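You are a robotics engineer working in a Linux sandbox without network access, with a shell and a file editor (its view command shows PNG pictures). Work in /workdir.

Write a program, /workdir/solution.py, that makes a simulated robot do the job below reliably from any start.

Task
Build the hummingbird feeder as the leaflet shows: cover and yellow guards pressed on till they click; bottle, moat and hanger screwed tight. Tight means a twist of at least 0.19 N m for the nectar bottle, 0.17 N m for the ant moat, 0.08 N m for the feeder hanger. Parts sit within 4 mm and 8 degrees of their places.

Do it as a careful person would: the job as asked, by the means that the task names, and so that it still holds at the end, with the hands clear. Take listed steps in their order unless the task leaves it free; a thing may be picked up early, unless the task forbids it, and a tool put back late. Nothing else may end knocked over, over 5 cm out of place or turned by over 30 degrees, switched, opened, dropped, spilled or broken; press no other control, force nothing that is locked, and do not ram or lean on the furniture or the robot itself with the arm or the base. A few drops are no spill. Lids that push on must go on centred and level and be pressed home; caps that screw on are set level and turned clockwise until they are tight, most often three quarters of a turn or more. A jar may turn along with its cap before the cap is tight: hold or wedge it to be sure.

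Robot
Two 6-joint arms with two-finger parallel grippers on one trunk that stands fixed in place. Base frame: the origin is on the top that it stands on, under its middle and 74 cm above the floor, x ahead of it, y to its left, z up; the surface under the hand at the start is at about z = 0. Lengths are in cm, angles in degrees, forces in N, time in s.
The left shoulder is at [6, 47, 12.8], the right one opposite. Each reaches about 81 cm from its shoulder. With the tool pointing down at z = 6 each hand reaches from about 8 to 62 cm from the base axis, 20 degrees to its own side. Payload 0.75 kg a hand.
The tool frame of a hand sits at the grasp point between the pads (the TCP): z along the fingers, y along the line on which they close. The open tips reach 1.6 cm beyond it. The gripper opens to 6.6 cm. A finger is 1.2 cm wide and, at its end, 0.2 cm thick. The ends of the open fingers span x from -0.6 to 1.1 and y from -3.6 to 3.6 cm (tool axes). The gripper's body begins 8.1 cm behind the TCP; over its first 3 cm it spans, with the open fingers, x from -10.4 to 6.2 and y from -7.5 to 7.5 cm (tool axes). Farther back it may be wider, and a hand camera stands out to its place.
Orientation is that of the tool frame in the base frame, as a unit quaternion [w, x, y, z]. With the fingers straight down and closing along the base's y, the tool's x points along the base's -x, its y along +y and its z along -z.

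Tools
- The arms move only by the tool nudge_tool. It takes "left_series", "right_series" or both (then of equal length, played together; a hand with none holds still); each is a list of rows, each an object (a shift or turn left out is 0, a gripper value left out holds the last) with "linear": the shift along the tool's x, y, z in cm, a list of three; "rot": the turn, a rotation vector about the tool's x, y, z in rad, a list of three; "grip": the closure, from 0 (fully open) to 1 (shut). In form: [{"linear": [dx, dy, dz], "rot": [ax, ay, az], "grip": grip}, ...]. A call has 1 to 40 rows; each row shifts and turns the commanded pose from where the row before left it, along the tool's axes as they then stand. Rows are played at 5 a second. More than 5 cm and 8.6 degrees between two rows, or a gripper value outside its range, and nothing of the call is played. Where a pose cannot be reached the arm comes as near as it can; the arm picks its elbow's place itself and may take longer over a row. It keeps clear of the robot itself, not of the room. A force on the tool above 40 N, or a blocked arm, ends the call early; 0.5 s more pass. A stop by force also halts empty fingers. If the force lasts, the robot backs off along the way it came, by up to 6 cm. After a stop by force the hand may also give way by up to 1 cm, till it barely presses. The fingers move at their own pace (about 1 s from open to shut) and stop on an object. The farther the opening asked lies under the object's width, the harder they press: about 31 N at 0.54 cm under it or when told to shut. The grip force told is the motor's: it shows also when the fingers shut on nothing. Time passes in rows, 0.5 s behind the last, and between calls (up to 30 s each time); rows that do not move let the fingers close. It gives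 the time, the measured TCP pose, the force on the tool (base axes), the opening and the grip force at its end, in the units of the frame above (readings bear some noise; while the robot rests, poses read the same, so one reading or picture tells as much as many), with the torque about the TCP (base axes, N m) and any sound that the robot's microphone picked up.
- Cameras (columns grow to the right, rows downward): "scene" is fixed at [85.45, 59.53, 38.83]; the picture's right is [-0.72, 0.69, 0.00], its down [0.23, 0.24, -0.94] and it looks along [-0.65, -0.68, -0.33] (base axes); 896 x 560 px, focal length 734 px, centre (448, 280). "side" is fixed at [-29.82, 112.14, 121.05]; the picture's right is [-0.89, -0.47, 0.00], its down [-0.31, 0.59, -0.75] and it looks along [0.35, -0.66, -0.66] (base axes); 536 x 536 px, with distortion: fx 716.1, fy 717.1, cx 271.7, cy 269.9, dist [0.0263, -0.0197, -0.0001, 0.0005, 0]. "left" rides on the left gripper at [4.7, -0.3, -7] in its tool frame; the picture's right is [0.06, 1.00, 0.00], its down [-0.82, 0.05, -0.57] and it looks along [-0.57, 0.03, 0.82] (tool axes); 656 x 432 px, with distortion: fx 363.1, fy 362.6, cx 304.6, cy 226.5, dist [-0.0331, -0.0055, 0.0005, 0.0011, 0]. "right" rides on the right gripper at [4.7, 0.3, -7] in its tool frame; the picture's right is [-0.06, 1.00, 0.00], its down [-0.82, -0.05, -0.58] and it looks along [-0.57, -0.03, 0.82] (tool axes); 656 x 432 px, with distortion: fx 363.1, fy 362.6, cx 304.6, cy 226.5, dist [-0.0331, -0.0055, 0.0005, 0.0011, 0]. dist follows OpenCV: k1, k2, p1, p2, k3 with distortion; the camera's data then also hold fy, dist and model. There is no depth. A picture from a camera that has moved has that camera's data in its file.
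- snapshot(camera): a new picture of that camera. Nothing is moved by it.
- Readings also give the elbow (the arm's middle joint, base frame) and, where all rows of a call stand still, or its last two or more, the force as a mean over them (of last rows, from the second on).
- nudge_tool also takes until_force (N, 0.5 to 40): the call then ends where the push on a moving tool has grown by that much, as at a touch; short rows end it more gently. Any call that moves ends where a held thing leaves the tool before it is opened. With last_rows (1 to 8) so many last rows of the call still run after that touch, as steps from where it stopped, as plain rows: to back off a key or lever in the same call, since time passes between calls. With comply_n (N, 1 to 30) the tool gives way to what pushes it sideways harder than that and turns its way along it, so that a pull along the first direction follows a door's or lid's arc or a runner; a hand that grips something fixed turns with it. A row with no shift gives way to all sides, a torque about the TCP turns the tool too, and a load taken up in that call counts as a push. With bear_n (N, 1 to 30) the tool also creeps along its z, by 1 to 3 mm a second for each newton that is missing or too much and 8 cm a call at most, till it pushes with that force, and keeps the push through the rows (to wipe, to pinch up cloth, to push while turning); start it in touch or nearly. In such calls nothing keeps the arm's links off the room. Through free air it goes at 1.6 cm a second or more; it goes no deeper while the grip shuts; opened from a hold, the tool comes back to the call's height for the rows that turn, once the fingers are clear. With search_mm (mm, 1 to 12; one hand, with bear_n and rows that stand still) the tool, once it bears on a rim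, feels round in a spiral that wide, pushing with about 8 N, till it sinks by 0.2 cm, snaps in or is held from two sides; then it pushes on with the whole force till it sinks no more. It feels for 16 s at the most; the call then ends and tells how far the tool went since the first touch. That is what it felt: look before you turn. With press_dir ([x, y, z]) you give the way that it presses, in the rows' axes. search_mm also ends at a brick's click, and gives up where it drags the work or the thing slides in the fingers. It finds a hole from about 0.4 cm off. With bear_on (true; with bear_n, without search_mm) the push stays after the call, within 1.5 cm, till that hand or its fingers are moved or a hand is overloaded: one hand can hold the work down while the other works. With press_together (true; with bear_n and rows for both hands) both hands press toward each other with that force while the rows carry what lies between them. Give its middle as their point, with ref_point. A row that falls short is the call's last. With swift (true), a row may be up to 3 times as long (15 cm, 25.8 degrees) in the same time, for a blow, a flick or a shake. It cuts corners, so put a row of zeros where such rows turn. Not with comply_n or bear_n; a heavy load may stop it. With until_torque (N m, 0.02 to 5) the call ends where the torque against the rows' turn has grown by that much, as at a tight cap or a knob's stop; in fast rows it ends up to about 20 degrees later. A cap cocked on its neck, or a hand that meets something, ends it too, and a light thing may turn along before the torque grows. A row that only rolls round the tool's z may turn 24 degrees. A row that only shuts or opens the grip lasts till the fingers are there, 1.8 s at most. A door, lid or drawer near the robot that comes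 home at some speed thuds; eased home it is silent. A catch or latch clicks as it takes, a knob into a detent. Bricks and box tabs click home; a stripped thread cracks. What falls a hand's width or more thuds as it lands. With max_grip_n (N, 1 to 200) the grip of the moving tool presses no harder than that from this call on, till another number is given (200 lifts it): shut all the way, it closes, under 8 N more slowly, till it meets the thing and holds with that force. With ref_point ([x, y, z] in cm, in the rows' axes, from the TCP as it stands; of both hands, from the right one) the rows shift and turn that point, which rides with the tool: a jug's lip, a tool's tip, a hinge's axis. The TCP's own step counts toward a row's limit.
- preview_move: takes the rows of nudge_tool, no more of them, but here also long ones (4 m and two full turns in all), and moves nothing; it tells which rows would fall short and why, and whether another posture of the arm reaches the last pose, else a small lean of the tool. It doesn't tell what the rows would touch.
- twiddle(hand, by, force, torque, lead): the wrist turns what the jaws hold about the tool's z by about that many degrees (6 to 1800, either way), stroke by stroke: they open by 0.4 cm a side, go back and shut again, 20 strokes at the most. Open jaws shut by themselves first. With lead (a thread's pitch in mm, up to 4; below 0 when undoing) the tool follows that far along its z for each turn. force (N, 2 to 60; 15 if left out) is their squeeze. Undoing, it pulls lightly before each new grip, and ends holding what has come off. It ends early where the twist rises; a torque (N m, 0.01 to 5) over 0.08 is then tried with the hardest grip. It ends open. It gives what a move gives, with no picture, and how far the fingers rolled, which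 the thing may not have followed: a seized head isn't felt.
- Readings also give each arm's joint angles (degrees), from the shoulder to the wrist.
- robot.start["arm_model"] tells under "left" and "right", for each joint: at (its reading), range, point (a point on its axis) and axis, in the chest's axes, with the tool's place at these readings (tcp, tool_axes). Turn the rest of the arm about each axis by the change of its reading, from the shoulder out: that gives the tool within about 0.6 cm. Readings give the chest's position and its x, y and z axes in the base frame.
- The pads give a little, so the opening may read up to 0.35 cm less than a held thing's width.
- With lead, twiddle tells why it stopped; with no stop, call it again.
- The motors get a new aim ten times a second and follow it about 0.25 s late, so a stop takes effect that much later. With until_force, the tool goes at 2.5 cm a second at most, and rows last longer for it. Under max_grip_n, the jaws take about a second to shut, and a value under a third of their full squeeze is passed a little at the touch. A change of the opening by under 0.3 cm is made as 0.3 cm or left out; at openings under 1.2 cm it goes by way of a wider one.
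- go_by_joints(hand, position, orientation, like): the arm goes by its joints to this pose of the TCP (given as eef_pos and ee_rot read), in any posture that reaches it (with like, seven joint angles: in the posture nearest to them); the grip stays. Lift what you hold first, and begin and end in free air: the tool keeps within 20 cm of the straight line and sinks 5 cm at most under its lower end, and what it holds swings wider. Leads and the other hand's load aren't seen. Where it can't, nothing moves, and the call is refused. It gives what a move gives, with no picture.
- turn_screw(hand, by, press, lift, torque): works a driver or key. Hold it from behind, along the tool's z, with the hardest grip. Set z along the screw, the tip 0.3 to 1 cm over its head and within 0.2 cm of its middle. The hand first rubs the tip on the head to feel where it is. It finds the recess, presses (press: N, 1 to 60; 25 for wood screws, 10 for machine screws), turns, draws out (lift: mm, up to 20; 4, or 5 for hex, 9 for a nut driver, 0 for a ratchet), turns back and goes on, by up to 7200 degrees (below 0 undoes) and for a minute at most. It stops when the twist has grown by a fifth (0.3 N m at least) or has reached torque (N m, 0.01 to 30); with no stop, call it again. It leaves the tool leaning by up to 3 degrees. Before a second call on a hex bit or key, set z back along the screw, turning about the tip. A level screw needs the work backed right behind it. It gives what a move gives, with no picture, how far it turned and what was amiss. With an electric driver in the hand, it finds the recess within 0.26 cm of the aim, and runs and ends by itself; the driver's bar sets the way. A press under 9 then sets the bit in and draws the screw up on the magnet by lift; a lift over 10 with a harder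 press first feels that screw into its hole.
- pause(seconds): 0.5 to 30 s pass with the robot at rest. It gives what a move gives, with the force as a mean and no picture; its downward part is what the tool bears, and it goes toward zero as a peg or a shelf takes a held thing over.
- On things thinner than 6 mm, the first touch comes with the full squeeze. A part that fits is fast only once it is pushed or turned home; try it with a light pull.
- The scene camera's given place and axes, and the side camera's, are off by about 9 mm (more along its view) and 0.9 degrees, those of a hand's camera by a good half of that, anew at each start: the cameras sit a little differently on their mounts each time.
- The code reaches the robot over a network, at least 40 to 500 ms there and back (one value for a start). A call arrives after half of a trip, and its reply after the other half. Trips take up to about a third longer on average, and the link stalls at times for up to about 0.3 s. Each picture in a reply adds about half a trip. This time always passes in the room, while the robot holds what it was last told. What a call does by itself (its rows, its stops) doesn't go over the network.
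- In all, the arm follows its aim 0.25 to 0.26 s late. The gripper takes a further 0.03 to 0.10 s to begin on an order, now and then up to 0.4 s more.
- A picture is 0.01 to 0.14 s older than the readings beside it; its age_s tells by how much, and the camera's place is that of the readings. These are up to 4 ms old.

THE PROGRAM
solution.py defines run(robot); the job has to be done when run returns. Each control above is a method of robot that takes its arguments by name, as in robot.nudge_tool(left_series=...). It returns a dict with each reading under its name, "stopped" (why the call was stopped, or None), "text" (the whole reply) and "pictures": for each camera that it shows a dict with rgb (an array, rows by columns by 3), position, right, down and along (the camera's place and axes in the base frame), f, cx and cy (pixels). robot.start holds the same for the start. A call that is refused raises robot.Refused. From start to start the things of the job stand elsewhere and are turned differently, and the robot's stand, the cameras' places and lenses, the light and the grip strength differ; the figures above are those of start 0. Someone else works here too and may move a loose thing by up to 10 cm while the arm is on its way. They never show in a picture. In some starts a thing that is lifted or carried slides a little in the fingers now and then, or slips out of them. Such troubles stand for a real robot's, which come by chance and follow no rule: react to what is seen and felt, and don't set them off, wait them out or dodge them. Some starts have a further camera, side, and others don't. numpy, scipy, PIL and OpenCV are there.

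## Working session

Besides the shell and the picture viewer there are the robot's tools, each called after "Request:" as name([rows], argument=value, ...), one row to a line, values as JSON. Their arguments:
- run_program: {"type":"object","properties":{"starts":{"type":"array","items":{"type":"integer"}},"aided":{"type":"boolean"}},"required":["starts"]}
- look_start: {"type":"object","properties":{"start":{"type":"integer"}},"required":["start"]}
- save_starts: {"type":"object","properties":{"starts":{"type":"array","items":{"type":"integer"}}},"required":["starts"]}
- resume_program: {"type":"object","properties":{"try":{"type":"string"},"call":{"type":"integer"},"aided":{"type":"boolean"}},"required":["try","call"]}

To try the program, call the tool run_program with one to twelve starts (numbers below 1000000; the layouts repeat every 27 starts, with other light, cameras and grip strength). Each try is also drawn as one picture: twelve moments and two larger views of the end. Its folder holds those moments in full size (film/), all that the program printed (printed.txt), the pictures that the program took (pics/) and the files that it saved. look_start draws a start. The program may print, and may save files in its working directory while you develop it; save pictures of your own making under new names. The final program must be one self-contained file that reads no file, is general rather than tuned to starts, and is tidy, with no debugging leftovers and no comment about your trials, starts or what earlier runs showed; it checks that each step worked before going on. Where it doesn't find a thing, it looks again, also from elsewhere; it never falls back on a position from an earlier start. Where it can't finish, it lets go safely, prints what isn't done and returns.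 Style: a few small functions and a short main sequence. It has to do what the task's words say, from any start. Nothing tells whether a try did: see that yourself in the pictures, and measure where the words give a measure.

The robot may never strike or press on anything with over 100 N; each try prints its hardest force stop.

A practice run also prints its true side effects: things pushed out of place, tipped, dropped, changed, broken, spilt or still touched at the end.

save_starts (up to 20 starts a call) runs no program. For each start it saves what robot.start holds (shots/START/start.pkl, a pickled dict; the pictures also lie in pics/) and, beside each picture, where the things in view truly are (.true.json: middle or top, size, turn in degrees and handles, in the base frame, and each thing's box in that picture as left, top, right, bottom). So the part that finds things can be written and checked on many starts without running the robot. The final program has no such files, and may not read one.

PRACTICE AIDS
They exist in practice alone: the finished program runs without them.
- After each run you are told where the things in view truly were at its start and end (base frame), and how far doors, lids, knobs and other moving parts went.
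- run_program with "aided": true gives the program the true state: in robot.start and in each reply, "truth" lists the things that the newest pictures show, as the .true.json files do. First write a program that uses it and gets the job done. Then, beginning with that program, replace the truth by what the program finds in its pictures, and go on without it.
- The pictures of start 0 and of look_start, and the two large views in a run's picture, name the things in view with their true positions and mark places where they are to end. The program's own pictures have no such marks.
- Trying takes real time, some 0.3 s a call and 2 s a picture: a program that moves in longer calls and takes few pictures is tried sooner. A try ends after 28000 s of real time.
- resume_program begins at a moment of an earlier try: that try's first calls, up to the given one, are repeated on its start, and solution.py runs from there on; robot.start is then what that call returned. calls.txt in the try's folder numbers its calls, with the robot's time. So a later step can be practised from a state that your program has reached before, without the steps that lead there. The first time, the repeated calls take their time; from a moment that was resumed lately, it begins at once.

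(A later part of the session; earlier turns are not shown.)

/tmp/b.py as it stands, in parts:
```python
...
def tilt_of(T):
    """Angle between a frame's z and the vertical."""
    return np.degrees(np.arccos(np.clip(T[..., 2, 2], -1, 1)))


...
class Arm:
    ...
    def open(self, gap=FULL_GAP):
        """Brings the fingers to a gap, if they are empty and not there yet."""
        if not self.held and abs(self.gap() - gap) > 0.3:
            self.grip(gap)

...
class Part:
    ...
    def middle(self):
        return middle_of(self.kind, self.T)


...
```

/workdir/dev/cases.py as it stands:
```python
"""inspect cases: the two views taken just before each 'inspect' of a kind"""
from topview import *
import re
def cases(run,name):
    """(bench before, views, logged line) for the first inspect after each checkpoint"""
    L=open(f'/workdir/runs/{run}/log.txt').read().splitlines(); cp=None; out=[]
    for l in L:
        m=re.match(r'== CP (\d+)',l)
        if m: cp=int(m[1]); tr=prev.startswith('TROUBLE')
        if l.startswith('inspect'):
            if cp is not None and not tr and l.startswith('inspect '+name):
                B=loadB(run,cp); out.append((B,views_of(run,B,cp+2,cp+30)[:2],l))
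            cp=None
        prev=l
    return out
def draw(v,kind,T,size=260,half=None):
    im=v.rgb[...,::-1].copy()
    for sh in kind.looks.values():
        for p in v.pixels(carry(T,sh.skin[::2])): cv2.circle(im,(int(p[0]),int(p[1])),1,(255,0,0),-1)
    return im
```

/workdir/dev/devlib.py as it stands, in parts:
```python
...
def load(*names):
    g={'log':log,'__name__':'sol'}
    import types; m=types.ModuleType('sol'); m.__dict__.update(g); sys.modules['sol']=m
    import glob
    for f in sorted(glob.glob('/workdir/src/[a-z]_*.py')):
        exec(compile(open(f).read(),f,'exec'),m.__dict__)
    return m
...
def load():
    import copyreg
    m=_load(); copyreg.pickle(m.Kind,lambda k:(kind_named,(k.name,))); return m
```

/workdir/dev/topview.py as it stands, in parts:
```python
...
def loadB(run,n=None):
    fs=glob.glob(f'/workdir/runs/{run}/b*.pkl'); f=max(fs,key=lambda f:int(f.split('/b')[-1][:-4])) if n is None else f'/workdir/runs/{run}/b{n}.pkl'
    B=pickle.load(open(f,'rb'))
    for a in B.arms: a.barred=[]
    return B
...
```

Request:
run_program(starts=[116,109,112,121,122,123,124,125,126,127,128,129], aided=true)

```text
start 116: the program ran to its end; ended at 1560 s after 1314 calls; force stops 0; side effects: none; picture: runs/040_start116/film.png
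truly, at the start (base frame, cm): feeder basin middle [27.5, -10.0, 1.5], turned -74.0 degrees; perch ring middle [27.8, -31.0, 0.8], turned -106.0 degrees; plastic flower middle [16.8, 13.0, 0.8], turned 93.0 degrees; plastic flower middle [30.5, 19.3, 1.5], turned -90.0 degrees; plastic flower middle [11.3, 15.1, 0.8], turned -57.0 degrees; plastic flower middle [49.5, 1.5, 0.8], turned -162.0 degrees; feeder cover middle [44.5, -19.0, 1.6], turned -90.0 degrees; bee guard middle [12.9, 1.6, 0.8], turned 83.0 degrees; bee guard middle [20.6, 0.8, 0.8], turned 40.0 degrees; bee guard middle [27.6, 32.7, 0.8], turned -85.0 degrees; bee guard middle [48.9, 9.4, 0.8], turned 19.0 degrees; nectar bottle middle [38.1, 29.0, 2.7], turned 128.0 degrees; ant moat middle [41.0, 15.2, 2.7], turned -90.0 degrees; feeder hanger middle [41.2, -5.6, 1.1], turned -33.0 degrees; flower board middle [27.0, 16.0, 0.8], turned -90.0 degrees; bottle board middle [41.0, 14.0, 1.2], turned -90.0 degrees
truly, at the end (base frame, cm): feeder basin middle [23.7, -9.4, 1.5], turned -115.0 degrees; perch ring middle [23.7, -9.3, 1.5], turned -116.0 degrees; plastic flower middle [18.9, -10.6, 4.4], turned 31.0 degrees; plastic flower middle [28.6, -8.2, 4.4], turned -153.0 degrees; plastic flower middle [22.5, -4.6, 4.4], turned -90.0 degrees; plastic flower middle [25.0, -14.2, 4.4], turned -164.0 degrees; feeder cover middle [23.7, -9.4, 4.0], turned -120.0 degrees; bee guard middle [22.5, -4.6, 5.6], turned 31.0 degrees; bee guard middle [18.9, -10.7, 5.6], turned -19.0 degrees; bee guard middle [25.0, -14.2, 5.6], turned 5.0 degrees; bee guard middle [28.6, -8.1, 5.6], turned -49.0 degrees; nectar bottle middle [23.7, -9.4, 10.3], turned 13.0 degrees; ant moat middle [23.7, -9.4, 17.9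], turned -100.0 degrees; feeder hanger middle [23.7, -9.4, 20.9], turned 75.0 degrees; flower board middle [27.0, 16.2, 0.8], turned -90.0 degrees; bottle board middle [41.0, 14.0, 1.2], turned -90.0 degrees
Trouble: the feeder is not where it was.
Trouble: the feeder is not where it was.
Trouble: the feeder is not where it was.
The feeder is built.

start 109: the program ran to its end; ended at 2132 s after 1452 calls; force stops 0; side effects: none; picture: runs/040_start109/film.png
truly, at the start (base frame, cm): feeder basin middle [27.2, -13.3, 1.5], turned -91.0 degrees; perch ring middle [28.1, -33.2, 0.8], turned -89.0 degrees; plastic flower middle [18.9, 20.7, 0.8], turned -163.0 degrees; plastic flower middle [30.5, 14.3, 1.5], turned -90.0 degrees; plastic flower middle [26.6, 22.9, 1.5], turned 32.0 degrees; plastic flower middle [37.9, -6.9, 0.8], turned 76.0 degrees; feeder cover middle [44.5, -24.0, 1.6], turned -90.0 degrees; bee guard middle [9.7, -1.9, 0.8], turned -109.0 degrees; bee guard middle [28.6, -3.5, 0.8], turned -95.0 degrees; bee guard middle [11.8, -11.7, 0.8], turned 131.0 degrees; bee guard middle [34.6, 13.3, 0.8], turned -152.0 degrees; nectar bottle middle [20.9, 33.3, 2.7], turned 42.0 degrees; ant moat middle [41.5, 11.7, 2.7], turned -91.0 degrees; feeder hanger middle [47.6, 21.6, 1.1], turned 160.0 degrees; flower board middle [27.0, 11.0, 0.8], turned -90.0 degrees; bottle board middle [41.5, 10.5, 1.2], turned -91.0 degrees
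truly, at the end (base frame, cm): feeder basin middle [26.2, -12.8, 1.5], turned -88.0 degrees; perch ring middle [26.2, -12.8, 1.5], turned -52.0 degrees; plastic flower middle [21.2, -12.6, 4.4], turned -168.0 degrees; plastic flower middle [31.1, -13.0, 4.4], turned -141.0 degrees; plastic flower middle [26.4, -7.9, 4.4], turned -17.0 degrees; plastic flower middle [26.0, -17.8, 4.4], turned 86.0 degrees; feeder cover middle [26.2, -12.8, 4.0], turned -48.0 degrees; bee guard middle [26.0, -17.8, 5.6], turned -139.0 degrees; bee guard middle [26.4, -7.8, 5.6], turned -78.0 degrees; bee guard middle [21.2, -12.6, 5.6], turned 114.0 degrees; bee guard middle [31.2, -13.0, 5.6], turned 160.0 degrees; nectar bottle middle [26.2, -12.8, 10.3], turned 108.0 degrees; ant moat middle [26.2, -12.8, 17.9], turned -145.0 degrees; feeder hanger middle [26.2, -12.8, 20.9], turned 81.0 degrees; flower board middle [27.0, 11.0, 0.8], turned -90.0 degrees
Trouble: the hanger is not where it was.
Trouble: the hanger is not tight.
Trouble: the hanger is not tight.
Trouble: the hanger is not tight.
The feeder is built.

start 112: the program ran to its end; ended at 1573 s after 1218 calls; force stops 0; side effects: none; picture: runs/040_start112/film.png
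truly, at the start (base frame, cm): feeder basin middle [29.5, -3.5, 1.5], turned -90.0 degrees; perch ring middle [31.1, -23.0, 0.8], turned -74.0 degrees; plastic flower middle [10.9, 22.5, 0.8], turned -173.0 degrees; plastic flower middle [30.8, 24.9, 1.5], turned -90.0 degrees; plastic flower middle [16.7, -5.8, 0.8], turned -83.0 degrees; plastic flower middle [50.7, 1.9, 0.8], turned 94.0 degrees; feeder cover middle [44.5, -14.0, 1.6], turned -90.0 degrees; bee guard middle [14.9, 8.3, 0.8], turned 60.0 degrees; bee guard middle [48.6, 32.3, 0.8], turned -157.0 degrees; bee guard middle [18.9, 4.6, 0.8], turned -82.0 degrees; bee guard middle [46.2, 2.6, 0.8], turned -82.0 degrees; nectar bottle middle [41.0, 11.5, 7.4], turned -90.0 degrees; ant moat middle [41.0, 20.2, 2.7], turned -90.0 degrees; feeder hanger middle [48.6, 14.3, 1.1], turned 43.0 degrees; flower board middle [27.3, 21.6, 0.8], turned -90.0 degrees; bottle board middle [41.0, 19.0, 1.2], turned -90.0 degrees
truly, at the end (base frame, cm): feeder basin middle [29.2, -2.8, 1.5], turned -93.0 degrees; perch ring middle [29.1, -2.8, 1.5], turned -45.0 degrees; plastic flower middle [24.2, -2.7, 4.4], turned -133.0 degrees; plastic flower middle [29.2, 2.2, 4.4], turned -104.0 degrees; plastic flower middle [29.1, -7.7, 4.4], turned -132.0 degrees; plastic flower middle [34.1, -2.8, 4.4], turned 15.0 degrees; feeder cover middle [29.2, -2.8, 4.0], turned -46.0 degrees; bee guard middle [29.1, -7.8, 5.6], turned 31.0 degrees; bee guard middle [29.2, 2.2, 5.6], turned 155.0 degrees; bee guard middle [24.2, -2.7, 5.6], turned -88.0 degrees; bee guard middle [34.2, -2.8, 5.6], turned -88.0 degrees; nectar bottle middle [29.2, -2.8, 10.3], turned -19.0 degrees; ant moat middle [29.2, -2.8, 17.9],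 turned -69.0 degrees; feeder hanger middle [29.2, -2.8, 20.9], turned 89.0 degrees; flower board middle [27.2, 21.7, 0.8], turned -90.0 degrees; bottle board middle [35.9, 19.4, 2.1], turned -52.0 degrees
Trouble: stopped (right hand): the held thing left the tool; the commanded pose is now the measured one.
Trouble: the bee guard is not where it was.
The feeder is built.

start 121: the program ran to its end; ended at 1323 s after 991 calls; force stops 0; side effects: none; picture: runs/040_start121/film.png
truly, at the start (base frame, cm): feeder basin middle [28.3, -4.7, 1.5], turned -89.0 degrees; perch ring middle [30.7, -26.1, 0.8], turned -103.0 degrees; plastic flower middle [28.0, 29.8, 1.5], turned -112.0 degrees; plastic flower middle [30.5, 24.3, 1.5], turned -90.0 degrees; plastic flower middle [37.6, 38.7, 0.8], turned 125.0 degrees; plastic flower middle [39.5, -3.1, 0.8], turned 124.0 degrees; feeder cover middle [44.5, -14.0, 1.6], turned -90.0 degrees; bee guard middle [21.5, 28.2, 1.5], turned -38.0 degrees; bee guard middle [26.4, 15.6, 1.5], turned -159.0 degrees; bee guard middle [16.8, 14.2, 0.8], turned 153.0 degrees; bee guard middle [24.9, 41.0, 0.8], turned 70.0 degrees; nectar bottle middle [12.8, -3.9, 2.7], turned 112.0 degrees; ant moat middle [41.0, 20.2, 2.7], turned -90.0 degrees; feeder hanger middle [50.2, 25.0, 1.1], turned 176.0 degrees; flower board middle [27.0, 21.0, 0.8], turned -90.0 degrees; bottle board middle [41.0, 19.0, 1.2], turned -90.0 degrees
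truly, at the end (base frame, cm): feeder basin middle [26.9, -4.0, 1.5], turned -94.0 degrees; perch ring middle [26.8, -4.1, 1.5], turned -70.0 degrees; plastic flower middle [22.4, -2.0, 4.4], turned -160.0 degrees; plastic flower middle [31.4, -6.1, 4.4], turned -148.0 degrees; plastic flower middle [29.0, 0.5, 4.4], turned 78.0 degrees; plastic flower middle [24.8, -8.6, 4.4], turned 123.0 degrees; feeder cover middle [26.9, -4.0, 4.0], turned -70.0 degrees; bee guard middle [31.4, -6.1, 5.6], turned 72.0 degrees; bee guard middle [29.0, 0.5, 5.6], turned -167.0 degrees; bee guard middle [22.4, -2.0, 5.6], turned 151.0 degrees; bee guard middle [24.8, -8.6, 5.6], turned -126.0 degrees; nectar bottle middle [26.9, -4.0, 10.3], turned 162.0 degrees; ant moat middle [26.9, -4.0, 17.9], turned -110.0 degrees; feeder hanger middle [26.9, -4.0, 20.9], turned 26.0 degrees; flower board middle [26.9, 21.1, 0.8], turned -90.0 degrees; bottle board middle [41.0, 19.0, 1.2], turned -90.0 degrees
Trouble: stopped (left hand): the held thing left the tool; the commanded pose is now the measured one.
The feeder is built.

start 122: the program ran to its end; ended at 1280 s after 958 calls; force stops 0; side effects: none; picture: runs/040_start122/film.png
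truly, at the start (base frame, cm): feeder basin middle [29.5, -13.5, 1.5], turned -90.0 degrees; perch ring middle [27.7, -36.0, 0.8], turned -118.0 degrees; plastic flower middle [7.8, 4.5, 0.8], turned 164.0 degrees; plastic flower middle [30.5, 14.3, 1.5], turned -90.0 degrees; plastic flower middle [49.2, 5.6, 0.8], turned 35.0 degrees; plastic flower middle [13.8, -16.8, 0.8], turned -123.0 degrees; feeder cover middle [44.5, -24.0, 1.6], turned -90.0 degrees; bee guard middle [49.0, 17.9, 0.8], turned -83.0 degrees; bee guard middle [44.1, 25.6, 0.8], turned 138.0 degrees; bee guard middle [16.4, 19.8, 0.8], turned 120.0 degrees; bee guard middle [19.0, -2.2, 0.8], turned -61.0 degrees; nectar bottle middle [30.8, 35.2, 2.7], turned -142.0 degrees; ant moat middle [40.2, 10.5, 2.7], turned -89.0 degrees; feeder hanger middle [40.9, -9.5, 1.1], turned 54.0 degrees; bottle board middle [40.2, 9.3, 1.2], turned -89.0 degrees; flower board middle [27.0, 11.0, 0.8], turned -90.0 degrees
truly, at the end (base frame, cm): feeder basin middle [29.1, -14.0, 1.5], turned -91.0 degrees; perch ring middle [29.1, -14.0, 1.5], turned -78.0 degrees; plastic flower middle [26.3, -18.1, 4.4], turned 176.0 degrees; plastic flower middle [31.9, -9.9, 4.4], turned -108.0 degrees; plastic flower middle [33.2, -16.8, 4.4], turned 69.0 degrees; plastic flower middle [24.9, -11.3, 4.4], turned -108.0 degrees; feeder cover middle [29.1, -14.0, 4.0], turned -79.0 degrees; bee guard middle [33.2, -16.8, 5.6], turned -34.0 degrees; bee guard middle [31.9, -9.9, 5.6], turned 108.0 degrees; bee guard middle [24.9, -11.2, 5.6], turned -161.0 degrees; bee guard middle [26.2, -18.2, 5.6], turned -48.0 degrees; nectar bottle middle [29.1, -14.0, 10.3], turned 100.0 degrees; ant moat middle [29.1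, -14.0, 17.9], turned -86.0 degrees; feeder hanger middle [29.1, -14.0, 20.9], turned 49.0 degrees; flower board middle [26.8, 11.0, 0.8], turned -89.0 degrees
The feeder is built.

start 123: the program ran to its end; ended at 1327 s after 991 calls; force stops 0; side effects: none; picture: runs/040_start123/film.png
truly, at the start (base frame, cm): feeder basin middle [28.4, -4.8, 1.5], turned -78.0 degrees; perch ring middle [29.6, -25.5, 0.8], turned -95.0 degrees; plastic flower middle [23.2, 28.9, 1.5], turned -111.0 degrees; plastic flower middle [30.5, 24.3, 1.5], turned -90.0 degrees; plastic flower middle [50.2, 8.1, 0.8], turned -36.0 degrees; plastic flower middle [14.6, 7.5, 0.8], turned -16.0 degrees; feeder cover middle [44.5, -14.0, 1.6], turned -90.0 degrees; bee guard middle [3.9, 6.5, 0.8], turned 17.0 degrees; bee guard middle [52.5, 34.8, 0.8], turned -18.0 degrees; bee guard middle [29.4, 9.8, 1.5], turned 39.0 degrees; bee guard middle [19.6, 35.5, 0.8], turned 134.0 degrees; nectar bottle middle [39.4, 12.4, 7.4], turned -92.0 degrees; ant moat middle [39.6, 21.1, 2.7], turned -92.0 degrees; feeder hanger middle [17.9, 40.8, 1.1], turned 175.0 degrees; flower board middle [27.0, 21.0, 0.8], turned -90.0 degrees; bottle board middle [39.6, 19.9, 1.2], turned -92.0 degrees
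truly, at the end (base frame, cm): feeder basin middle [27.5, -4.6, 1.5], turned -86.0 degrees; perch ring middle [27.5, -4.6, 1.5], turned -75.0 degrees; plastic flower middle [23.2, -2.0, 4.4], turned -150.0 degrees; plastic flower middle [30.1, -0.3, 4.4], turned -121.0 degrees; plastic flower middle [31.8, -7.2, 4.4], turned -1.0 degrees; plastic flower middle [25.0, -8.9, 4.4], turned -45.0 degrees; feeder cover middle [27.5, -4.6, 4.0], turned -76.0 degrees; bee guard middle [24.9, -8.9, 5.6], turned -8.0 degrees; bee guard middle [30.1, -0.4, 5.6], turned -98.0 degrees; bee guard middle [23.2, -2.1, 5.6], turned 21.0 degrees; bee guard middle [31.8, -7.2, 5.6], turned -46.0 degrees; nectar bottle middle [27.5, -4.6, 10.3], turned -127.0 degrees; ant moat middle [27.5, -4.6, 17.9], turned 137.0 degrees; feeder hanger middle [27.5, -4.6, 20.9], turned -13.0 degrees; flower board middle [26.9, 21.1, 0.8], turned -90.0 degrees; bottle board middle [39.5, 20.1, 1.2], turned -92.0 degrees
The feeder is built.

start 124: the program ran to its end; ended at 1247 s after 935 calls; force stops 0; side effects: none; picture: runs/040_start124/film.png
truly, at the start (base frame, cm): feeder basin middle [28.9, -3.9, 1.5], turned -90.0 degrees; perch ring middle [30.2, -26.6, 0.8], turned -96.0 degrees; plastic flower middle [19.4, 41.5, 0.8], turned 134.0 degrees; plastic flower middle [30.6, 23.8, 1.5], turned -98.0 degrees; plastic flower middle [25.6, 40.0, 0.8], turned 21.0 degrees; plastic flower middle [9.4, -4.1, 0.8], turned -76.0 degrees; feeder cover middle [44.5, -14.0, 1.6], turned -90.0 degrees; bee guard middle [50.7, 28.4, 0.8], turned 77.0 degrees; bee guard middle [18.6, -7.2, 0.8], turned -152.0 degrees; bee guard middle [2.9, 10.6, 0.8], turned 142.0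 degrees; bee guard middle [50.2, 22.4, 0.8], turned -4.0 degrees; nectar bottle middle [52.2, 4.9, 2.7], turned -42.0 degrees; ant moat middle [41.0, 20.2, 2.7], turned -90.0 degrees; feeder hanger middle [45.0, 36.6, 1.1], turned -145.0 degrees; flower board middle [26.7, 21.0, 0.8], turned -98.0 degrees; bottle board middle [41.0, 19.0, 1.2], turned -90.0 degrees
truly, at the end (base frame, cm): feeder basin middle [28.2, -4.0, 1.5], turned -90.0 degrees; perch ring middle [28.2, -4.0, 1.5], turned -66.0 degrees; plastic flower middle [32.8, -5.8, 4.4], turned -55.0 degrees; plastic flower middle [30.1, 0.6, 4.4], turned -112.0 degrees; plastic flower middle [23.7, -2.1, 4.4], turned 23.0 degrees; plastic flower middle [26.3, -8.6, 4.4], turned -69.0 degrees; feeder cover middle [28.2, -4.0, 4.0], turned -67.0 degrees; bee guard middle [30.1, 0.6, 5.6], turned 39.0 degrees; bee guard middle [23.6, -2.1, 5.6], turned -160.0 degrees; bee guard middle [26.4, -8.6, 5.6], turned 171.0 degrees; bee guard middle [32.9, -5.9, 5.6], turned -46.0 degrees; nectar bottle middle [28.2, -4.0, 10.3], turned 164.0 degrees; ant moat middle [28.2, -4.0, 17.9], turned -124.0 degrees; feeder hanger middle [28.2, -4.0, 20.9], turned 45.0 degrees; flower board middle [26.5, 21.1, 0.8], turned -97.0 degrees; bottle board middle [41.0, 19.0, 1.2], turned -90.0 degrees
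The feeder is built.

start 125: the program ran to its end; ended at 1274 s after 998 calls; force stops 0; side effects: none; picture: runs/040_start125/film.png
truly, at the start (base frame, cm): feeder basin middle [22.2, -10.4, 1.5], turned -91.0 degrees; perch ring middle [24.4, -31.4, 0.8], turned -102.0 degrees; plastic flower middle [22.0, 0.7, 0.8], turned -47.0 degrees; plastic flower middle [25.3, 18.6, 1.5], turned -87.0 degrees; plastic flower middle [27.3, 36.6, 0.8], turned 173.0 degrees; plastic flower middle [38.4, -2.6, 0.8], turned -84.0 degrees; feeder cover middle [39.5, -19.0, 1.6], turned -90.0 degrees; bee guard middle [38.2, 33.3, 0.8], turned 117.0 degrees; bee guard middle [6.7, 4.4, 0.8], turned 38.0 degrees; bee guard middle [49.8, 20.2, 0.8], turned -91.0 degrees; bee guard middle [20.3, 31.4, 0.8], turned -89.0 degrees; nectar bottle middle [45.4, 5.3, 2.7], turned -12.0 degrees; ant moat middle [35.2, 16.0, 2.7], turned -92.0 degrees; feeder hanger middle [34.3, -8.1, 1.1], turned 124.0 degrees; bottle board middle [35.2, 14.8, 1.2], turned -92.0 degrees; flower board middle [21.9, 15.1, 0.8], turned -87.0 degrees
truly, at the end (base frame, cm): feeder basin middle [21.2, -10.7, 1.5], turned -93.0 degrees; perch ring middle [21.2, -10.7, 1.5], turned -66.0 degrees; plastic flower middle [23.0, -6.1, 4.4], turned -49.0 degrees; plastic flower middle [16.6, -9.0, 4.4], turned -97.0 degrees; plastic flower middle [25.9, -12.5, 4.4], turned -6.0 degrees; plastic flower middle [19.5, -15.4, 4.4], turned -81.0 degrees; feeder cover middle [21.2, -10.7, 4.0], turned -66.0 degrees; bee guard middle [23.0, -6.1, 5.6], turned 56.0 degrees; bee guard middle [16.6, -9.0, 5.6], turned 37.0 degrees; bee guard middle [19.5, -15.4, 5.6], turned -165.0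 degrees; bee guard middle [25.9, -12.5, 5.6], turned 106.0 degrees; nectar bottle middle [21.2, -10.7, 10.3], turned 7.0 degrees; ant moat middle [21.2, -10.7, 17.9], turned 168.0 degrees; feeder hanger middle [21.2, -10.7, 20.9], turned 93.0 degrees; flower board middle [21.8, 15.2, 0.8], turned -87.0 degrees; bottle board middle [35.2, 14.8, 1.2], turned -92.0 degrees
Trouble: the flower is not where it was.
The feeder is built.

start 126: the program ran to its end; ended at 1397 s after 1047 calls; force stops 0; side effects: none; picture: runs/040_start126/film.png
truly, at the start (base frame, cm): feeder basin middle [18.6, -8.0, 1.5], turned -95.0 degrees; perch ring middle [18.8, -29.0, 0.8], turned -123.0 degrees; plastic flower middle [6.7, 32.4, 0.8], turned 107.0 degrees; plastic flower middle [20.5, 19.3, 1.5], turned -90.0 degrees; plastic flower middle [18.7, 39.2, 0.8], turned -149.0 degrees; plastic flower middle [31.8, -1.9, 0.8], turned 64.0 degrees; feeder cover middle [34.5, -19.0, 1.6], turned -90.0 degrees; bee guard middle [25.4, 32.9, 0.8], turned -20.0 degrees; bee guard middle [7.4, 5.4, 0.8], turned 151.0 degrees; bee guard middle [18.0, 7.9, 1.5], turned 144.0 degrees; bee guard middle [43.6, 27.7, 0.8], turned -79.0 degrees; nectar bottle middle [38.5, 7.9, 2.7], turned 89.0 degrees; ant moat middle [31.0, 15.2, 2.7], turned -90.0 degrees; feeder hanger middle [39.8, -5.9, 1.1], turned -24.0 degrees; bottle board middle [31.0, 14.0, 1.2], turned -90.0 degrees; bird feeder leaflet middle [54.5, 0.8, 13.3], turned -91.0 degrees
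truly, at the end (base frame, cm): feeder basin middle [18.0, -8.0, 1.5], turned -99.0 degrees; perch ring middle [18.0, -7.9, 1.5], turned -77.0 degrees; plastic flower middle [13.7, -5.4, 4.4], turned 75.0 degrees; plastic flower middle [15.4, -12.3, 4.4], turned 25.0 degrees; plastic flower middle [20.6, -3.8, 4.4], turned 119.0 degrees; plastic flower middle [22.2, -10.6, 4.4], turned 45.0 degrees; feeder cover middle [18.0, -8.0, 4.0], turned -76.0 degrees; bee guard middle [22.3, -10.6, 5.6], turned 160.0 degrees; bee guard middle [13.7, -5.5, 5.6], turned 143.0 degrees; bee guard middle [20.6, -3.7, 5.6], turned 143.0 degrees; bee guard middle [15.4, -12.3, 5.6], turned -151.0 degrees; nectar bottle middle [18.0, -8.0, 10.3], turned 125.0 degrees; ant moat middle [18.0, -8.0, 17.9], turned -119.0 degrees; feeder hanger middle [18.0, -8.0, 20.9], turned -104.0 degrees; flower board middle [17.0, 16.1, 0.8], turned -90.0 degrees; bottle board middle [31.0, 14.0, 1.2], turned -90.0 degrees
Trouble: the left arm finds no clear way.
The feeder is built.

start 127: the program ran to its end; ended at 1415 s after 1039 calls; force stops 0; side effects: none; picture: runs/040_start127/film.png
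truly, at the start (base frame, cm): feeder basin middle [28.6, 3.0, 1.5], turned -86.0 degrees; perch ring middle [31.7, -21.8, 0.8], turned -97.0 degrees; plastic flower middle [26.3, 22.0, 1.5], turned 105.0 degrees; plastic flower middle [31.1, 29.3, 1.5], turned -91.0 degrees; plastic flower middle [7.0, 16.6, 0.8], turned 152.0 degrees; plastic flower middle [16.9, 9.8, 0.8], turned -161.0 degrees; feeder cover middle [44.5, -9.0, 1.6], turned -90.0 degrees; bee guard middle [17.9, 24.4, 0.8], turned 66.0 degrees; bee guard middle [23.0, -9.1, 0.8], turned -14.0 degrees; bee guard middle [39.8, 44.4, 0.8], turned 169.0 degrees; bee guard middle [50.7, 32.1, 0.8], turned -110.0 degrees; nectar bottle middle [45.1, 8.3, 3.0], turned -10.0 degrees; ant moat middle [40.8, 24.5, 2.7], turned -93.0 degrees; feeder hanger middle [29.7, 44.3, 1.1], turned 130.0 degrees; flower board middle [27.5, 26.1, 0.8], turned -91.0 degrees; bottle board middle [40.7, 23.3, 1.2], turned -93.0 degrees
truly, at the end (base frame, cm): feeder basin middle [30.8, 5.1, 1.5], turned -121.0 degrees; perch ring middle [30.8, 5.1, 1.5], turned -80.0 degrees; plastic flower middle [33.7, 9.2, 4.4], turned 52.0 degrees; plastic flower middle [34.9, 2.3, 4.4], turned -112.0 degrees; plastic flower middle [27.9, 1.1, 4.4], turned 142.0 degrees; plastic flower middle [26.7, 8.0, 4.4], turned -170.0 degrees; feeder cover middle [30.8, 5.1, 4.0], turned -80.0 degrees; bee guard middle [26.7, 8.0, 5.6], turned 30.0 degrees; bee guard middle [27.9, 1.1, 5.6], turned -49.0 degrees; bee guard middle [33.7, 9.2, 5.6], turned 77.0 degrees; bee guard middle [34.9, 2.2, 5.6], turned 169.0 degrees; nectar bottle middle [30.8, 5.1, 10.3], turned -172.0 degrees; ant moat middle [30.8, 5.1, 17.9], turned -128.0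 degrees; feeder hanger middle [30.8, 5.1, 20.9], turned 96.0 degrees; flower board middle [27.5, 26.1, 0.8], turned -91.0 degrees; bottle board middle [40.7, 23.3, 1.2], turned -93.0 degrees
Trouble: the feeder is not where it was.
The feeder is built.

start 128: the program ran to its end; ended at 1217 s after 913 calls; force stops 0; side effects: none; picture: runs/040_start128/film.png
truly, at the start (base frame, cm): feeder basin middle [28.9, -4.9, 1.5], turned -90.0 degrees; perch ring middle [30.4, -23.4, 0.8], turned -77.0 degrees; plastic flower middle [13.2, 7.4, 0.8], turned 163.0 degrees; plastic flower middle [30.5, 24.3, 1.5], turned -90.0 degrees; plastic flower middle [13.6, -9.7, 0.8], turned 69.0 degrees; plastic flower middle [2.7, 9.1, 0.8], turned 38.0 degrees; feeder cover middle [44.5, -14.0, 1.6], turned -90.0 degrees; bee guard middle [30.6, 9.9, 1.5], turned -7.0 degrees; bee guard middle [49.0, 18.3, 0.8], turned 148.0 degrees; bee guard middle [21.2, 26.1, 1.5], turned 119.0 degrees; bee guard middle [7.5, 19.6, 0.8], turned 146.0 degrees; nectar bottle middle [40.9, 13.1, 7.4], turned -87.0 degrees; ant moat middle [40.5, 21.8, 2.7], turned -87.0 degrees; feeder hanger middle [39.7, 3.6, 1.1], turned 155.0 degrees; flower board middle [27.0, 21.0, 0.8], turned -90.0 degrees; bottle board middle [40.5, 20.6, 1.2], turned -87.0 degrees
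truly, at the end (base frame, cm): feeder basin middle [28.6, -4.7, 1.5], turned -88.0 degrees; perch ring middle [28.6, -4.7, 1.5], turned -50.0 degrees; plastic flower middle [28.1, -9.6, 4.4], turned 146.0 degrees; plastic flower middle [29.0, 0.3, 4.4], turned -110.0 degrees; plastic flower middle [23.6, -4.3, 4.4], turned 100.0 degrees; plastic flower middle [33.5, -5.0, 4.4], turned 57.0 degrees; feeder cover middle [28.6, -4.7, 4.0], turned -49.0 degrees; bee guard middle [28.2, -9.6, 5.6], turned -22.0 degrees; bee guard middle [33.5, -5.0, 5.6], turned 164.0 degrees; bee guard middle [29.0, 0.3, 5.6], turned 111.0 degrees; bee guard middle [23.6, -4.3, 5.6], turned 97.0 degrees; nectar bottle middle [28.6, -4.7, 10.3], turned -118.0 degrees; ant moat middle [28.6, -4.7, 17.9], turned -113.0 degrees; feeder hanger middle [28.6, -4.7, 20.9], turned 79.0 degrees; flower board middle [26.9, 21.1, 0.8], turned -90.0 degrees; bottle board middle [40.5, 20.7, 1.2], turned -87.0 degrees
The feeder is built.

start 129: the program ran to its end; ended at 1376 s after 1044 calls; force stops 0; side effects: none; picture: runs/040_start129/film.png
truly, at the start (base frame, cm): feeder basin middle [19.5, -8.5, 1.5], turned -90.0 degrees; perch ring middle [19.0, -30.0, 0.8], turned -81.0 degrees; plastic flower middle [18.5, 37.9, 0.8], turned 103.0 degrees; plastic flower middle [18.3, 20.3, 1.5], turned -89.0 degrees; plastic flower middle [14.0, 9.0, 1.5], turned 1.0 degrees; plastic flower middle [9.1, 31.1, 0.8], turned 134.0 degrees; feeder cover middle [34.5, -19.0, 1.6], turned -90.0 degrees; bee guard middle [16.3, 25.8, 1.5], turned 8.0 degrees; bee guard middle [38.2, 11.1, 0.8], turned -129.0 degrees; bee guard middle [20.2, 16.3, 1.5], turned -101.0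 degrees; bee guard middle [37.7, 20.6, 0.8], turned 115.0 degrees; nectar bottle middle [31.1, 32.8, 2.7], turned -136.0 degrees; ant moat middle [29.0, 13.1, 2.7], turned -97.0 degrees; feeder hanger middle [38.5, 4.6, 1.1], turned -141.0 degrees; bottle board middle [28.9, 12.0, 1.2], turned -97.0 degrees; bird feeder leaflet middle [53.6, -1.4, 13.3], turned -89.0 degrees
truly, at the end (base frame, cm): feeder basin middle [18.0, -7.3, 1.5], turned -103.0 degrees; perch ring middle [18.0, -7.3, 1.5], turned -45.0 degrees; plastic flower middle [22.9, -7.2, 4.4], turned -42.0 degrees; plastic flower middle [18.0, -2.3, 4.4], turned -120.0 degrees; plastic flower middle [13.0, -7.3, 4.4], turned 17.0 degrees; plastic flower middle [18.0, -12.3, 4.4], turned 62.0 degrees; feeder cover middle [18.0, -7.3, 4.0], turned -44.0 degrees; bee guard middle [13.0, -7.4, 5.6], turned 60.0 degrees; bee guard middle [23.0, -7.3, 5.6], turned -168.0 degrees; bee guard middle [17.9, -2.3, 5.6], turned -130.0 degrees; bee guard middle [18.0, -12.3, 5.6], turned 69.0 degrees; nectar bottle middle [18.0, -7.3, 10.3], turned 76.0 degrees; ant moat middle [18.0, -7.3, 17.9], turned -124.0 degrees; feeder hanger middle [18.0, -7.3, 20.9], turned -49.0 degrees; flower board middle [14.8, 17.1, 0.8], turned -89.0 degrees; bottle board middle [28.9, 12.0, 1.2], turned -97.0 degrees
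Trouble: stopped (left hand): the held thing left the tool; the commanded pose is now the measured one.
The feeder is built.
```

```bash
cd /workdir; cp built_036.py solution.py
```

```text
(no output)
```

```bash
cd /workdir; cmp solution.py built_036.py && echo fallback-in-place; grep -n -E "TROUBLE|^plan|^inspect|left at" runs/040_start112/log.txt | cut -c1-150 | sed -n 1,70p | tail -42
```

```text
fallback-in-place
141:  left at 3.64 0
149:inspect flower 0.67 moved [-0.02 -0.03  0.01] tilt 0.00 at [50.62  1.63  0.79] ERR [-0.08 -0.27 -0.01] t0 y0
150:plan flower [('left', 'grip', 0, 'pitch', -30)] cost 1.27 stop None
173:  left at 3.52 0
182:inspect flower 0.62 moved [0.07 0.02 0.38] tilt 23.85 at [16.37 -5.74  1.17] ERR [-0.33  0.06  0.37] t0 y0
183:plan flower [('right', 'grip', 0, 'pitch', 15)] cost 0.22 stop None
196:  left at 7.54 0
197:TROUBLE stopped (right hand): the held thing left the tool; the commanded pose is now the measured one
237:inspect flower 0.51 moved [-0.02  0.12  0.  ] tilt 180.00 at [ 42.46 -10.04   0.79] ERR [-0.34 -0.14 -0.01] t180 y0
238:plan flower [('right', 'grip', 2, 'pitch', -135)] cost 6.56 stop (array([ 42.53, -16.53,   2.35]), 75)
258:inspect flower 0.16 moved [ 0.29  0.11 -1.34] tilt 44.51 at [ 42.29 -15.9    1.21] ERR [-0.81 -0.8   0.11] t59 y0
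266:inspect flower 0.53 moved [-0.01  0.05 -0.07] tilt 59.04 at [ 42.74 -15.12   1.06] ERR [-0.36 -0.02 -0.04] t59 y0
267:plan flower [('right', 'grip', 0, 'pitch', 30)] cost 1.50 stop None
289:  left at 3.65 0
298:inspect bee guard 1.03 moved [0.01 0.05 0.03] tilt 0.00 at [48.67 32.2   0.83] ERR [ 0.07 -0.1   0.03] t0 y0
299:plan bee guard [('left', 'grip', 0, 'pitch', 0)] cost 0.03 stop None
322:  left at 4.73 1
330:inspect bee guard 1.04 moved [ 0.04  0.06 -0.  ] tilt 0.00 at [18.69  4.7   0.81] ERR [-0.21  0.1   0.01] t0 y0
331:plan bee guard [('right', 'grip', 0, 'pitch', 0)] cost 0.03 stop None
356:  left at 4.84 1
364:inspect bee guard 0.99 moved [-0.05  0.06  0.03] tilt 0.00 at [45.93  2.49  0.83] ERR [-0.27 -0.11  0.03] t0 y0
365:plan bee guard [('left', 'grip', 0, 'pitch', -15)] cost 0.48 stop None
392:  left at 4.80 1
400:inspect bee guard 1.03 moved [ 0.05  0.02 -0.01] tilt 0.00 at [14.75  8.43  0.81] ERR [-0.15  0.13  0.01] t0 y0
401:plan bee guard [('right', 'grip', 0, 'pitch', 0)] cost 0.13 stop None
406:TROUBLE the bee guard is not where it was
446:inspect bee guard 1.03 moved [0.05 0.06 0.01] tilt 0.00 at [7.04 8.47 0.81] ERR [-0.16  0.17  0.01] t0 y0
447:plan bee guard [('right', 'grip', 0, 'pitch', 0)] cost 0.05 stop None
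471:  left at 4.82 1
480:inspect nectar bottle 0.65 moved [-0.    0.03  0.11] tilt 96.63 at [37.6   6.93  3.21] ERR [-0.2  -0.07  0.01] t97 y0
481:plan nectar bottle [('left', 'grip', 0, 'pitch', -75)] cost 4.10 stop None
500:  left at 4.36 0
545:inspect ant moat 0.83 moved [0.03 0.07 0.06] tilt 144.89 at [26.65 11.41  2.58] ERR [-0.15  0.11 -0.02] t149 y0
546:plan ant moat [('left', 'grip', 0, 'pitch', -120)] cost 1.15 stop (array([ 18.58, -12.58,   2.61]), 89)
568:inspect ant moat 0.64 moved [-0.41 -0.17 -0.12] tilt 89.93 at [ 19.66 -14.14   2.66] ERR [-0.34  0.06  0.06] t90 y0
569:plan ant moat [('right', 'grip', 0, 'pitch', -45)] cost 2.90 stop None
589:  left at 16.17 0
636:inspect hanger 0.72 moved [-0.03 -0.01  0.04] tilt 91.60 at [48.48 14.22  1.1 ] ERR [-0.12 -0.08 -0.  ] t90 y0
637:plan hanger [('left', 'grip', 0, 'pitch', -90)] cost 0.45 stop (array([42.  ,  4.21,  1.07]), 89)
655:inspect hanger 0.51 moved [-0.16 -0.12 -0.13] tilt 94.82 at [41.81  1.85  1.02] ERR [-0.19 -0.25 -0.08] t90 y0
656:plan hanger [('right', 'grip', 0, 'pitch', -60)] cost 3.67 stop None
675:  left at 18.87 0
```

View /workdir/runs/040_start112/film.png

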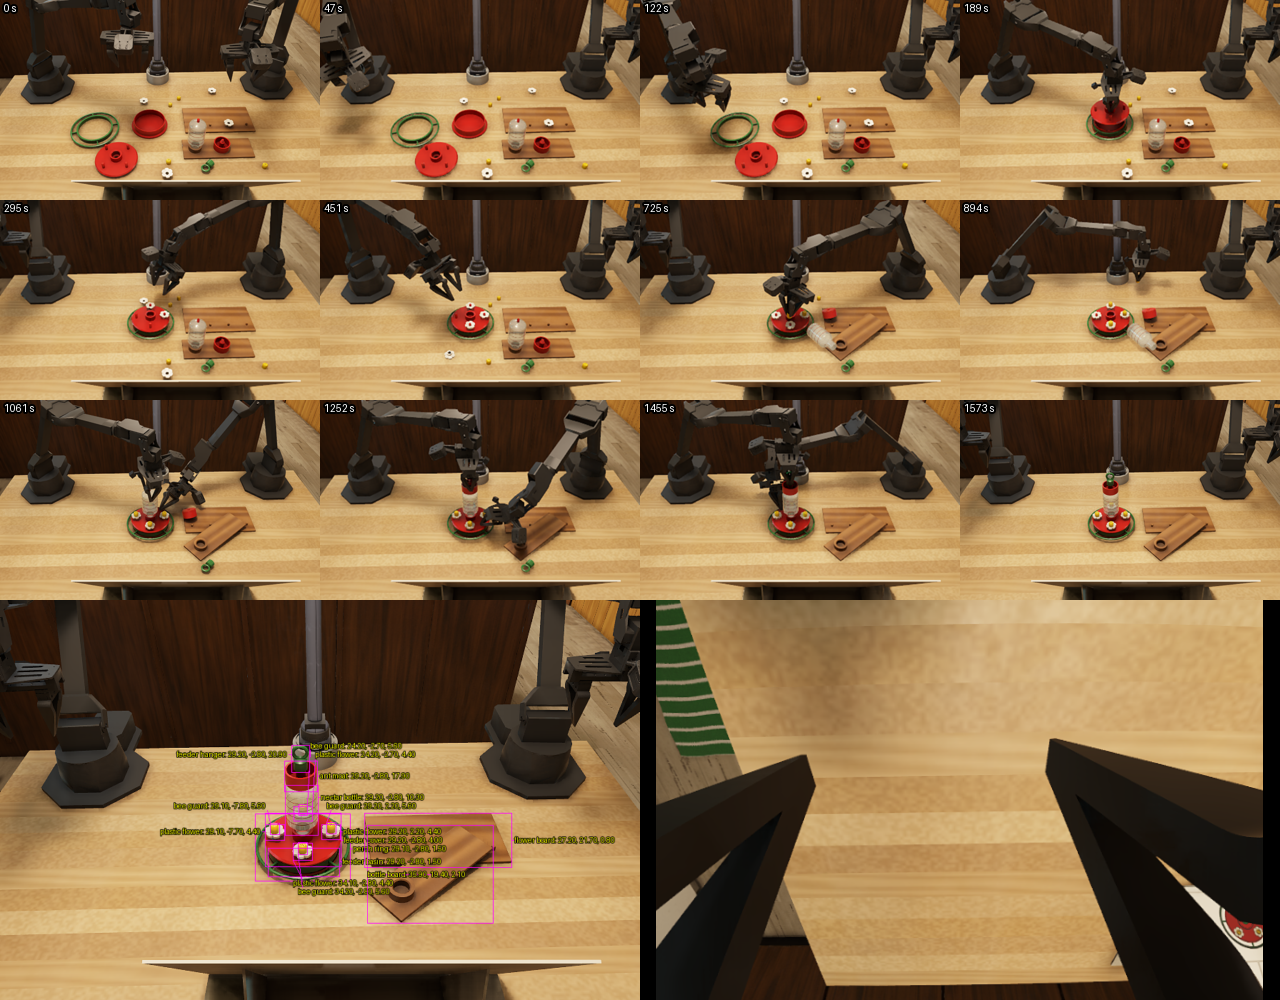

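```bash
cd /workdir; cat > /tmp/kn.py <<'E'
import sys; sys.path.insert(0,'/workdir/dev')
from cases import *
run=sys.argv[1]
for f in sorted(glob.glob(f'/workdir/runs/{run}/d/*.pkl'))[int(sys.argv[2]):int(sys.argv[3])]:
    d=pickle.load(open(f,'rb')); t={x['name']:x for x in d['truth']}
    print(f[-13:],d['kind'].name,d['tool'][:3,3],[(k[:8],t[k]['centre'],t[k]['tilt']) for k in('nectar bottle','bottle board') if k in t])
E
python3 /tmp/kn.py 040_start112 17 36; sed -n '289,300p;357,372p' runs/040_start112/log.txt | cut -c1-160; grep -n "heard" runs/040_start112/log.txt | cut -c1-120
```

```text
0429_grip.pkl flower [ 43.02 -10.5    2.13] [('nectar b', [41.0, 11.5, 7.4], 0), ('bottle b', [41.0, 19.0, 1.2], 0)]
0432_hold.pkl flower [ 43.02 -10.55   5.48] [('nectar b', [41.0, 11.5, 7.4], 0), ('bottle b', [41.0, 19.0, 1.2], 0)]
0437_hold.pkl flower [ 43.05 -17.     6.58] [('nectar b', [41.0, 11.5, 7.4], 0)]
0484_grip.pkl flower [ 42.58 -14.69   2.37] [('nectar b', [41.0, 11.5, 7.4], 0), ('bottle b', [41.0, 19.0, 1.2], 0)]
0487_hold.pkl flower [ 42.5  -14.73   5.7 ] [('nectar b', [41.0, 11.5, 7.4], 0), ('bottle b', [41.0, 19.0, 1.2], 0)]
0491_hold.pkl flower [29.19 -8.77  9.04] [('nectar b', [41.0, 11.5, 7.4], 0), ('bottle b', [41.0, 19.0, 1.2], 0)]
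0527_grip.pkl bee guard [48.97 32.05  2.33] [('nectar b', [41.0, 11.5, 7.4], 0), ('bottle b', [41.0, 19.0, 1.2], 0)]
0530_hold.pkl bee guard [48.89 32.06  5.67] [('nectar b', [41.0, 11.5, 7.4], 0), ('bottle b', [41.0, 19.0, 1.2], 0)]
0534_hold.pkl bee guard [28.48  1.34 10.8 ] [('nectar b', [38.0, 6.7, 3.2], 97), ('bottle b', [35.9, 19.4, 2.1], 5)]
0570_grip.pkl bee guard [18.73  4.96  2.25] [('nectar b', [37.8, 7.0, 3.2], 97), ('bottle b', [35.9, 19.4, 2.1], 5)]
0573_hold.pkl bee guard [18.71  4.78  5.66] [('nectar b', [37.8, 7.0, 3.2], 97), ('bottle b', [35.9, 19.4, 2.1], 5)]
0577_hold.pkl bee guard [24.01 -2.78 10.97] [('nectar b', [37.8, 7.0, 3.2], 97), ('bottle b', [35.9, 19.4, 2.1], 5)]
0615_grip.pkl bee guard [46.06  2.44  2.25] [('nectar b', [37.8, 7.0, 3.2], 97), ('bottle b', [35.9, 19.4, 2.1], 5)]
0618_hold.pkl bee guard [46.1   2.43  5.68] [('nectar b', [37.8, 7.0, 3.2], 97), ('bottle b', [35.9, 19.4, 2.1], 5)]
0621_hold.pkl bee guard [33.33 -3.36 10.6 ] [('nectar b', [37.8, 7.0, 3.2], 97), ('bottle b', [35.9, 19.4, 2.1], 5)]
0760_grip.pkl bee guard [6.98 8.79 2.28] [('nectar b', [37.8, 7.0, 3.2], 97), ('bottle b', [35.9, 19.4, 2.1], 5)]
0763_hold.pkl bee guard [6.99 8.76 5.72] [('nectar b', [37.8, 7.0, 3.2], 97), ('bottle b', [35.9, 19.4, 2.1], 5)]
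0767_hold.pkl bee guard [28.9  -7.88 10.67] [('nectar b', [37.8, 7.0, 3.2], 97), ('bottle b', [35.9, 19.4, 2.1], 5)]
0799_grip.pkl nectar bottle [36.23  5.84  4.11] [('nectar b', [37.9, 6.8, 3.2], 96), ('bottle b', [35.9, 19.4, 2.1], 5)]
  left at 3.65 0
  travel right [29.35 33.58 86.88 53.21 89.38 52.26] 1 0
  travel right [ 67.39   0.43 113.41 -15.51  43.9   34.14] 2 0
SEEN flower 0.67 [-0.04 -0.02  0.09] 1.05 ERR [-0.32 -0.02  0.06] t0 y0
  locate cover 0.66 [-0.    0.09 -0.01] ERR [-0.33  0.06  0.01] t0 y0
== CP 509 t598 todo 4 10:02
  travel right [  4.22 -34.07 118.37  -0.68  94.15  -0.8 ] 1 0
  travel left [-18.45  12.2  103.33  -1.42  52.6    0.42] 1 0
  travel left [ -32.07   29.56   79.54   21.17   81.47 -118.76] 1 0
inspect bee guard 1.03 moved [0.01 0.05 0.03] tilt 0.00 at [48.67 32.2   0.83] ERR [ 0.07 -0.1   0.03] t0 y0
plan bee guard [('left', 'grip', 0, 'pitch', 0)] cost 0.03 stop None
   [518 preview_move]  | every row is in reach
  travel right [ 70.8    4.62 107.34  -6.51  42.96  12.36] 1 0
  travel right [ 87.67  31.01  73.11 -34.77  86.71 110.77] 1 0
SEEN bee guard 0.90 [ 0.31 -0.04  0.21] 0.02 ERR [-0.27  0.01  0.21] t0 y0
  locate cover 0.51 [-0.31 -0.12  0.  ] ERR [-0.25 -0.02  0.03] t0 y1
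== CP 595 t696 todo 4 10:04
  travel right [ 57.9   42.18  57.02 -16.79  60.72  41.34] 2 0
  travel right [ 42.93  50.    42.45  20.19  73.56 -62.04] 1 0
inspect bee guard 0.99 moved [-0.05  0.06  0.03] tilt 0.00 at [45.93  2.49  0.83] ERR [-0.27 -0.11  0.03] t0 y0
plan bee guard [('left', 'grip', 0, 'pitch', -15)] cost 0.48 stop None
  travel right [  4.22 -34.07 118.37  -0.68  94.15  -0.8 ] 1 0
   [605 preview_move]  | every row is in reach
  travel left [-48.42  40.74  60.19   1.55  64.38 -10.47] 1 0
  confirm bee guard 1.05 [ 0.07 -0.08  0.    0.   -0.    0.08] ERR [-0.16 -0.14  0.03] t0 y0
    off [ 0.14  0.1  -0.32]
    off [ 0.08  0.09 -0.11]
    off [-0.    0.06 -0.04]
76:   [159 nudge_tool]  | heard: snap
320:   [541 nudge_tool]  | heard: snap
354:   [585 nudge_tool]  | heard: snap
390:   [630 nudge_tool]  | heard: snap
469:   [773 nudge_tool]  | heard: snap
```

```bash
cd /workdir; sed -n '300,316p' runs/040_start112/log.txt | cut -c1-160; grep -A22 -E "^--- 53[1-3] " runs/040_start112/calls_full.txt | grep -E "^---|left_eef|left_ft|left_joint|time_s|left_elbow" | cut -c1-230; cat > /tmp/kn2.py <<'E'
import sys; sys.path.insert(0,'/workdir/dev')
from cases import *
B=loadB('040_start112',509)
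for p in B.parts: print(p.kind.name,p.fitted,p.middle(),int(tilt_of(p.T)))
E
python3 /tmp/kn2.py; sed -n '197,236p' runs/040_start112/log.txt | grep -v travel | cut -c1-150
```

```text
   [518 preview_move]  | every row is in reach
  travel left [-18.56  23.84  87.92  -1.18  68.38   7.09] 1 0
  confirm bee guard 0.99 [-0.04  0.01  0.    0.    0.   -0.01] ERR [ 0.02 -0.1   0.03] t0 y0
    off [-0.09  0.11 -0.16]
    off [-0.02 -0.02 -0.  ]
  at grasp [-0.08 -0.01 -0.14  0.06 -0.26 -0.03] [-0.4 -1.2 -0.6]
  gripped 1.46 33.3 [ 0.5 -0.6  3.6]
   slide [0. 0. 0.] 0.53 277
  hold bee guard gap 1.46 ERR [-0.05 -0.07 -0.03] t0 y0
  travel left [-62.71  32.59  65.39  -0.99  82.02  11.75] 2 0
   slide [ 0.   -0.03 -6.2 ] 0.39 277
  hold bee guard gap 1.46 ERR [-0.3   0.06 -0.11] t7 y0
  locate cover 0.76 [ 0.02 -0.09 -0.01] ERR [-0.21 -0.03  0.02] t0 y0
  goal ERR [-0.21 -0.03  0.02] t0 y0
    off [ 0.01 -0.09 -0.13]
    lower 0.52 [ 0.01 -0.03  0.57] -0.80
    lower 0.00 [-0.01 -0.03 -0.1 ] 1.30
--- 531 go_by_joints {'hand': 'left', 'position': [42.80507305023502, 14.704009373922084, 16.890629303632387], 'orientation': [0.08616433835559852, 0.4239593317396141, 0.9009715400518649, -0.03293138082760143], 'like': [40.6546100
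time_s: 624.1
left_eef_pos: [42.5, 14.86, 14.73]
left_ft_force: [1.1, -0.4, -0.9]
left_joint angles: [41.0, 21.0, 0.0, 76.9, 1.0, 74.6, -9.2]
left_elbow: [18.29, 36.3, 38.7]
--- 532 go_by_joints {'hand': 'left', 'position': [29.06251889950536, 1.148782856754245, 11.68819863904644], 'orientation': [0.007717732655574736, 0.607228317692919, 0.7943821292097635, -0.013085854448481003], 'like': [62.70922008
time_s: 625.4
left_eef_pos: [28.47, 1.32, 10.69]
left_ft_force: [-1.4, 3.9, -0.3]
left_joint angles: [63.4, 32.6, 0.0, 65.5, 1.0, 81.9, -11.5]
left_elbow: [15.52, 28.09, 34.89]
--- 533 pause {'seconds': 0.5}
time_s: 626.5
left_eef_pos: [28.7, 1.39, 10.72]
left_ft_force: [-2.2, 3.2, -1.3]
left_joint angles: [63.1, 32.7, 0.0, 65.2, 1.0, 82.0, -12.0]
left_elbow: [15.61, 28.1, 34.8]
--- 534 snapshot {'camera': 'left'}
basin True [28.67 -3.14  1.52] 0
perch ring True [28.67 -3.14  1.45] 0
cover True [28.67 -3.14  4.02] 0
flower True [28.73  1.88  4.37] 0
flower True [23.65 -3.08  4.38] 0
flower True [33.69 -3.2   4.38] 0
flower True [28.61 -8.16  4.38] 0
bee guard False [14.7   8.4   0.82] 0
bee guard False [48.66 32.15  0.8 ] 0
bee guard False [18.65  4.64  0.81] 0
bee guard False [45.98  2.43  0.8 ] 0
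ant moat False [40.93 20.13  2.72] 0
hanger False [48.51 14.23  1.05] 92
TROUBLE stopped (right hand): the held thing left the tool; the commanded pose is now the measured one
== CP 319 t375 todo 5 09:58
  locate cover 0.79 [-0.03  0.03 -0.01] ERR [-0.26  0.02  0.02] t0 y0
stock flower 0.59 [ 42.48 -10.16   0.79] 180.00
stock hanger 0.29 [48.51 14.23  1.05] 92.45
```

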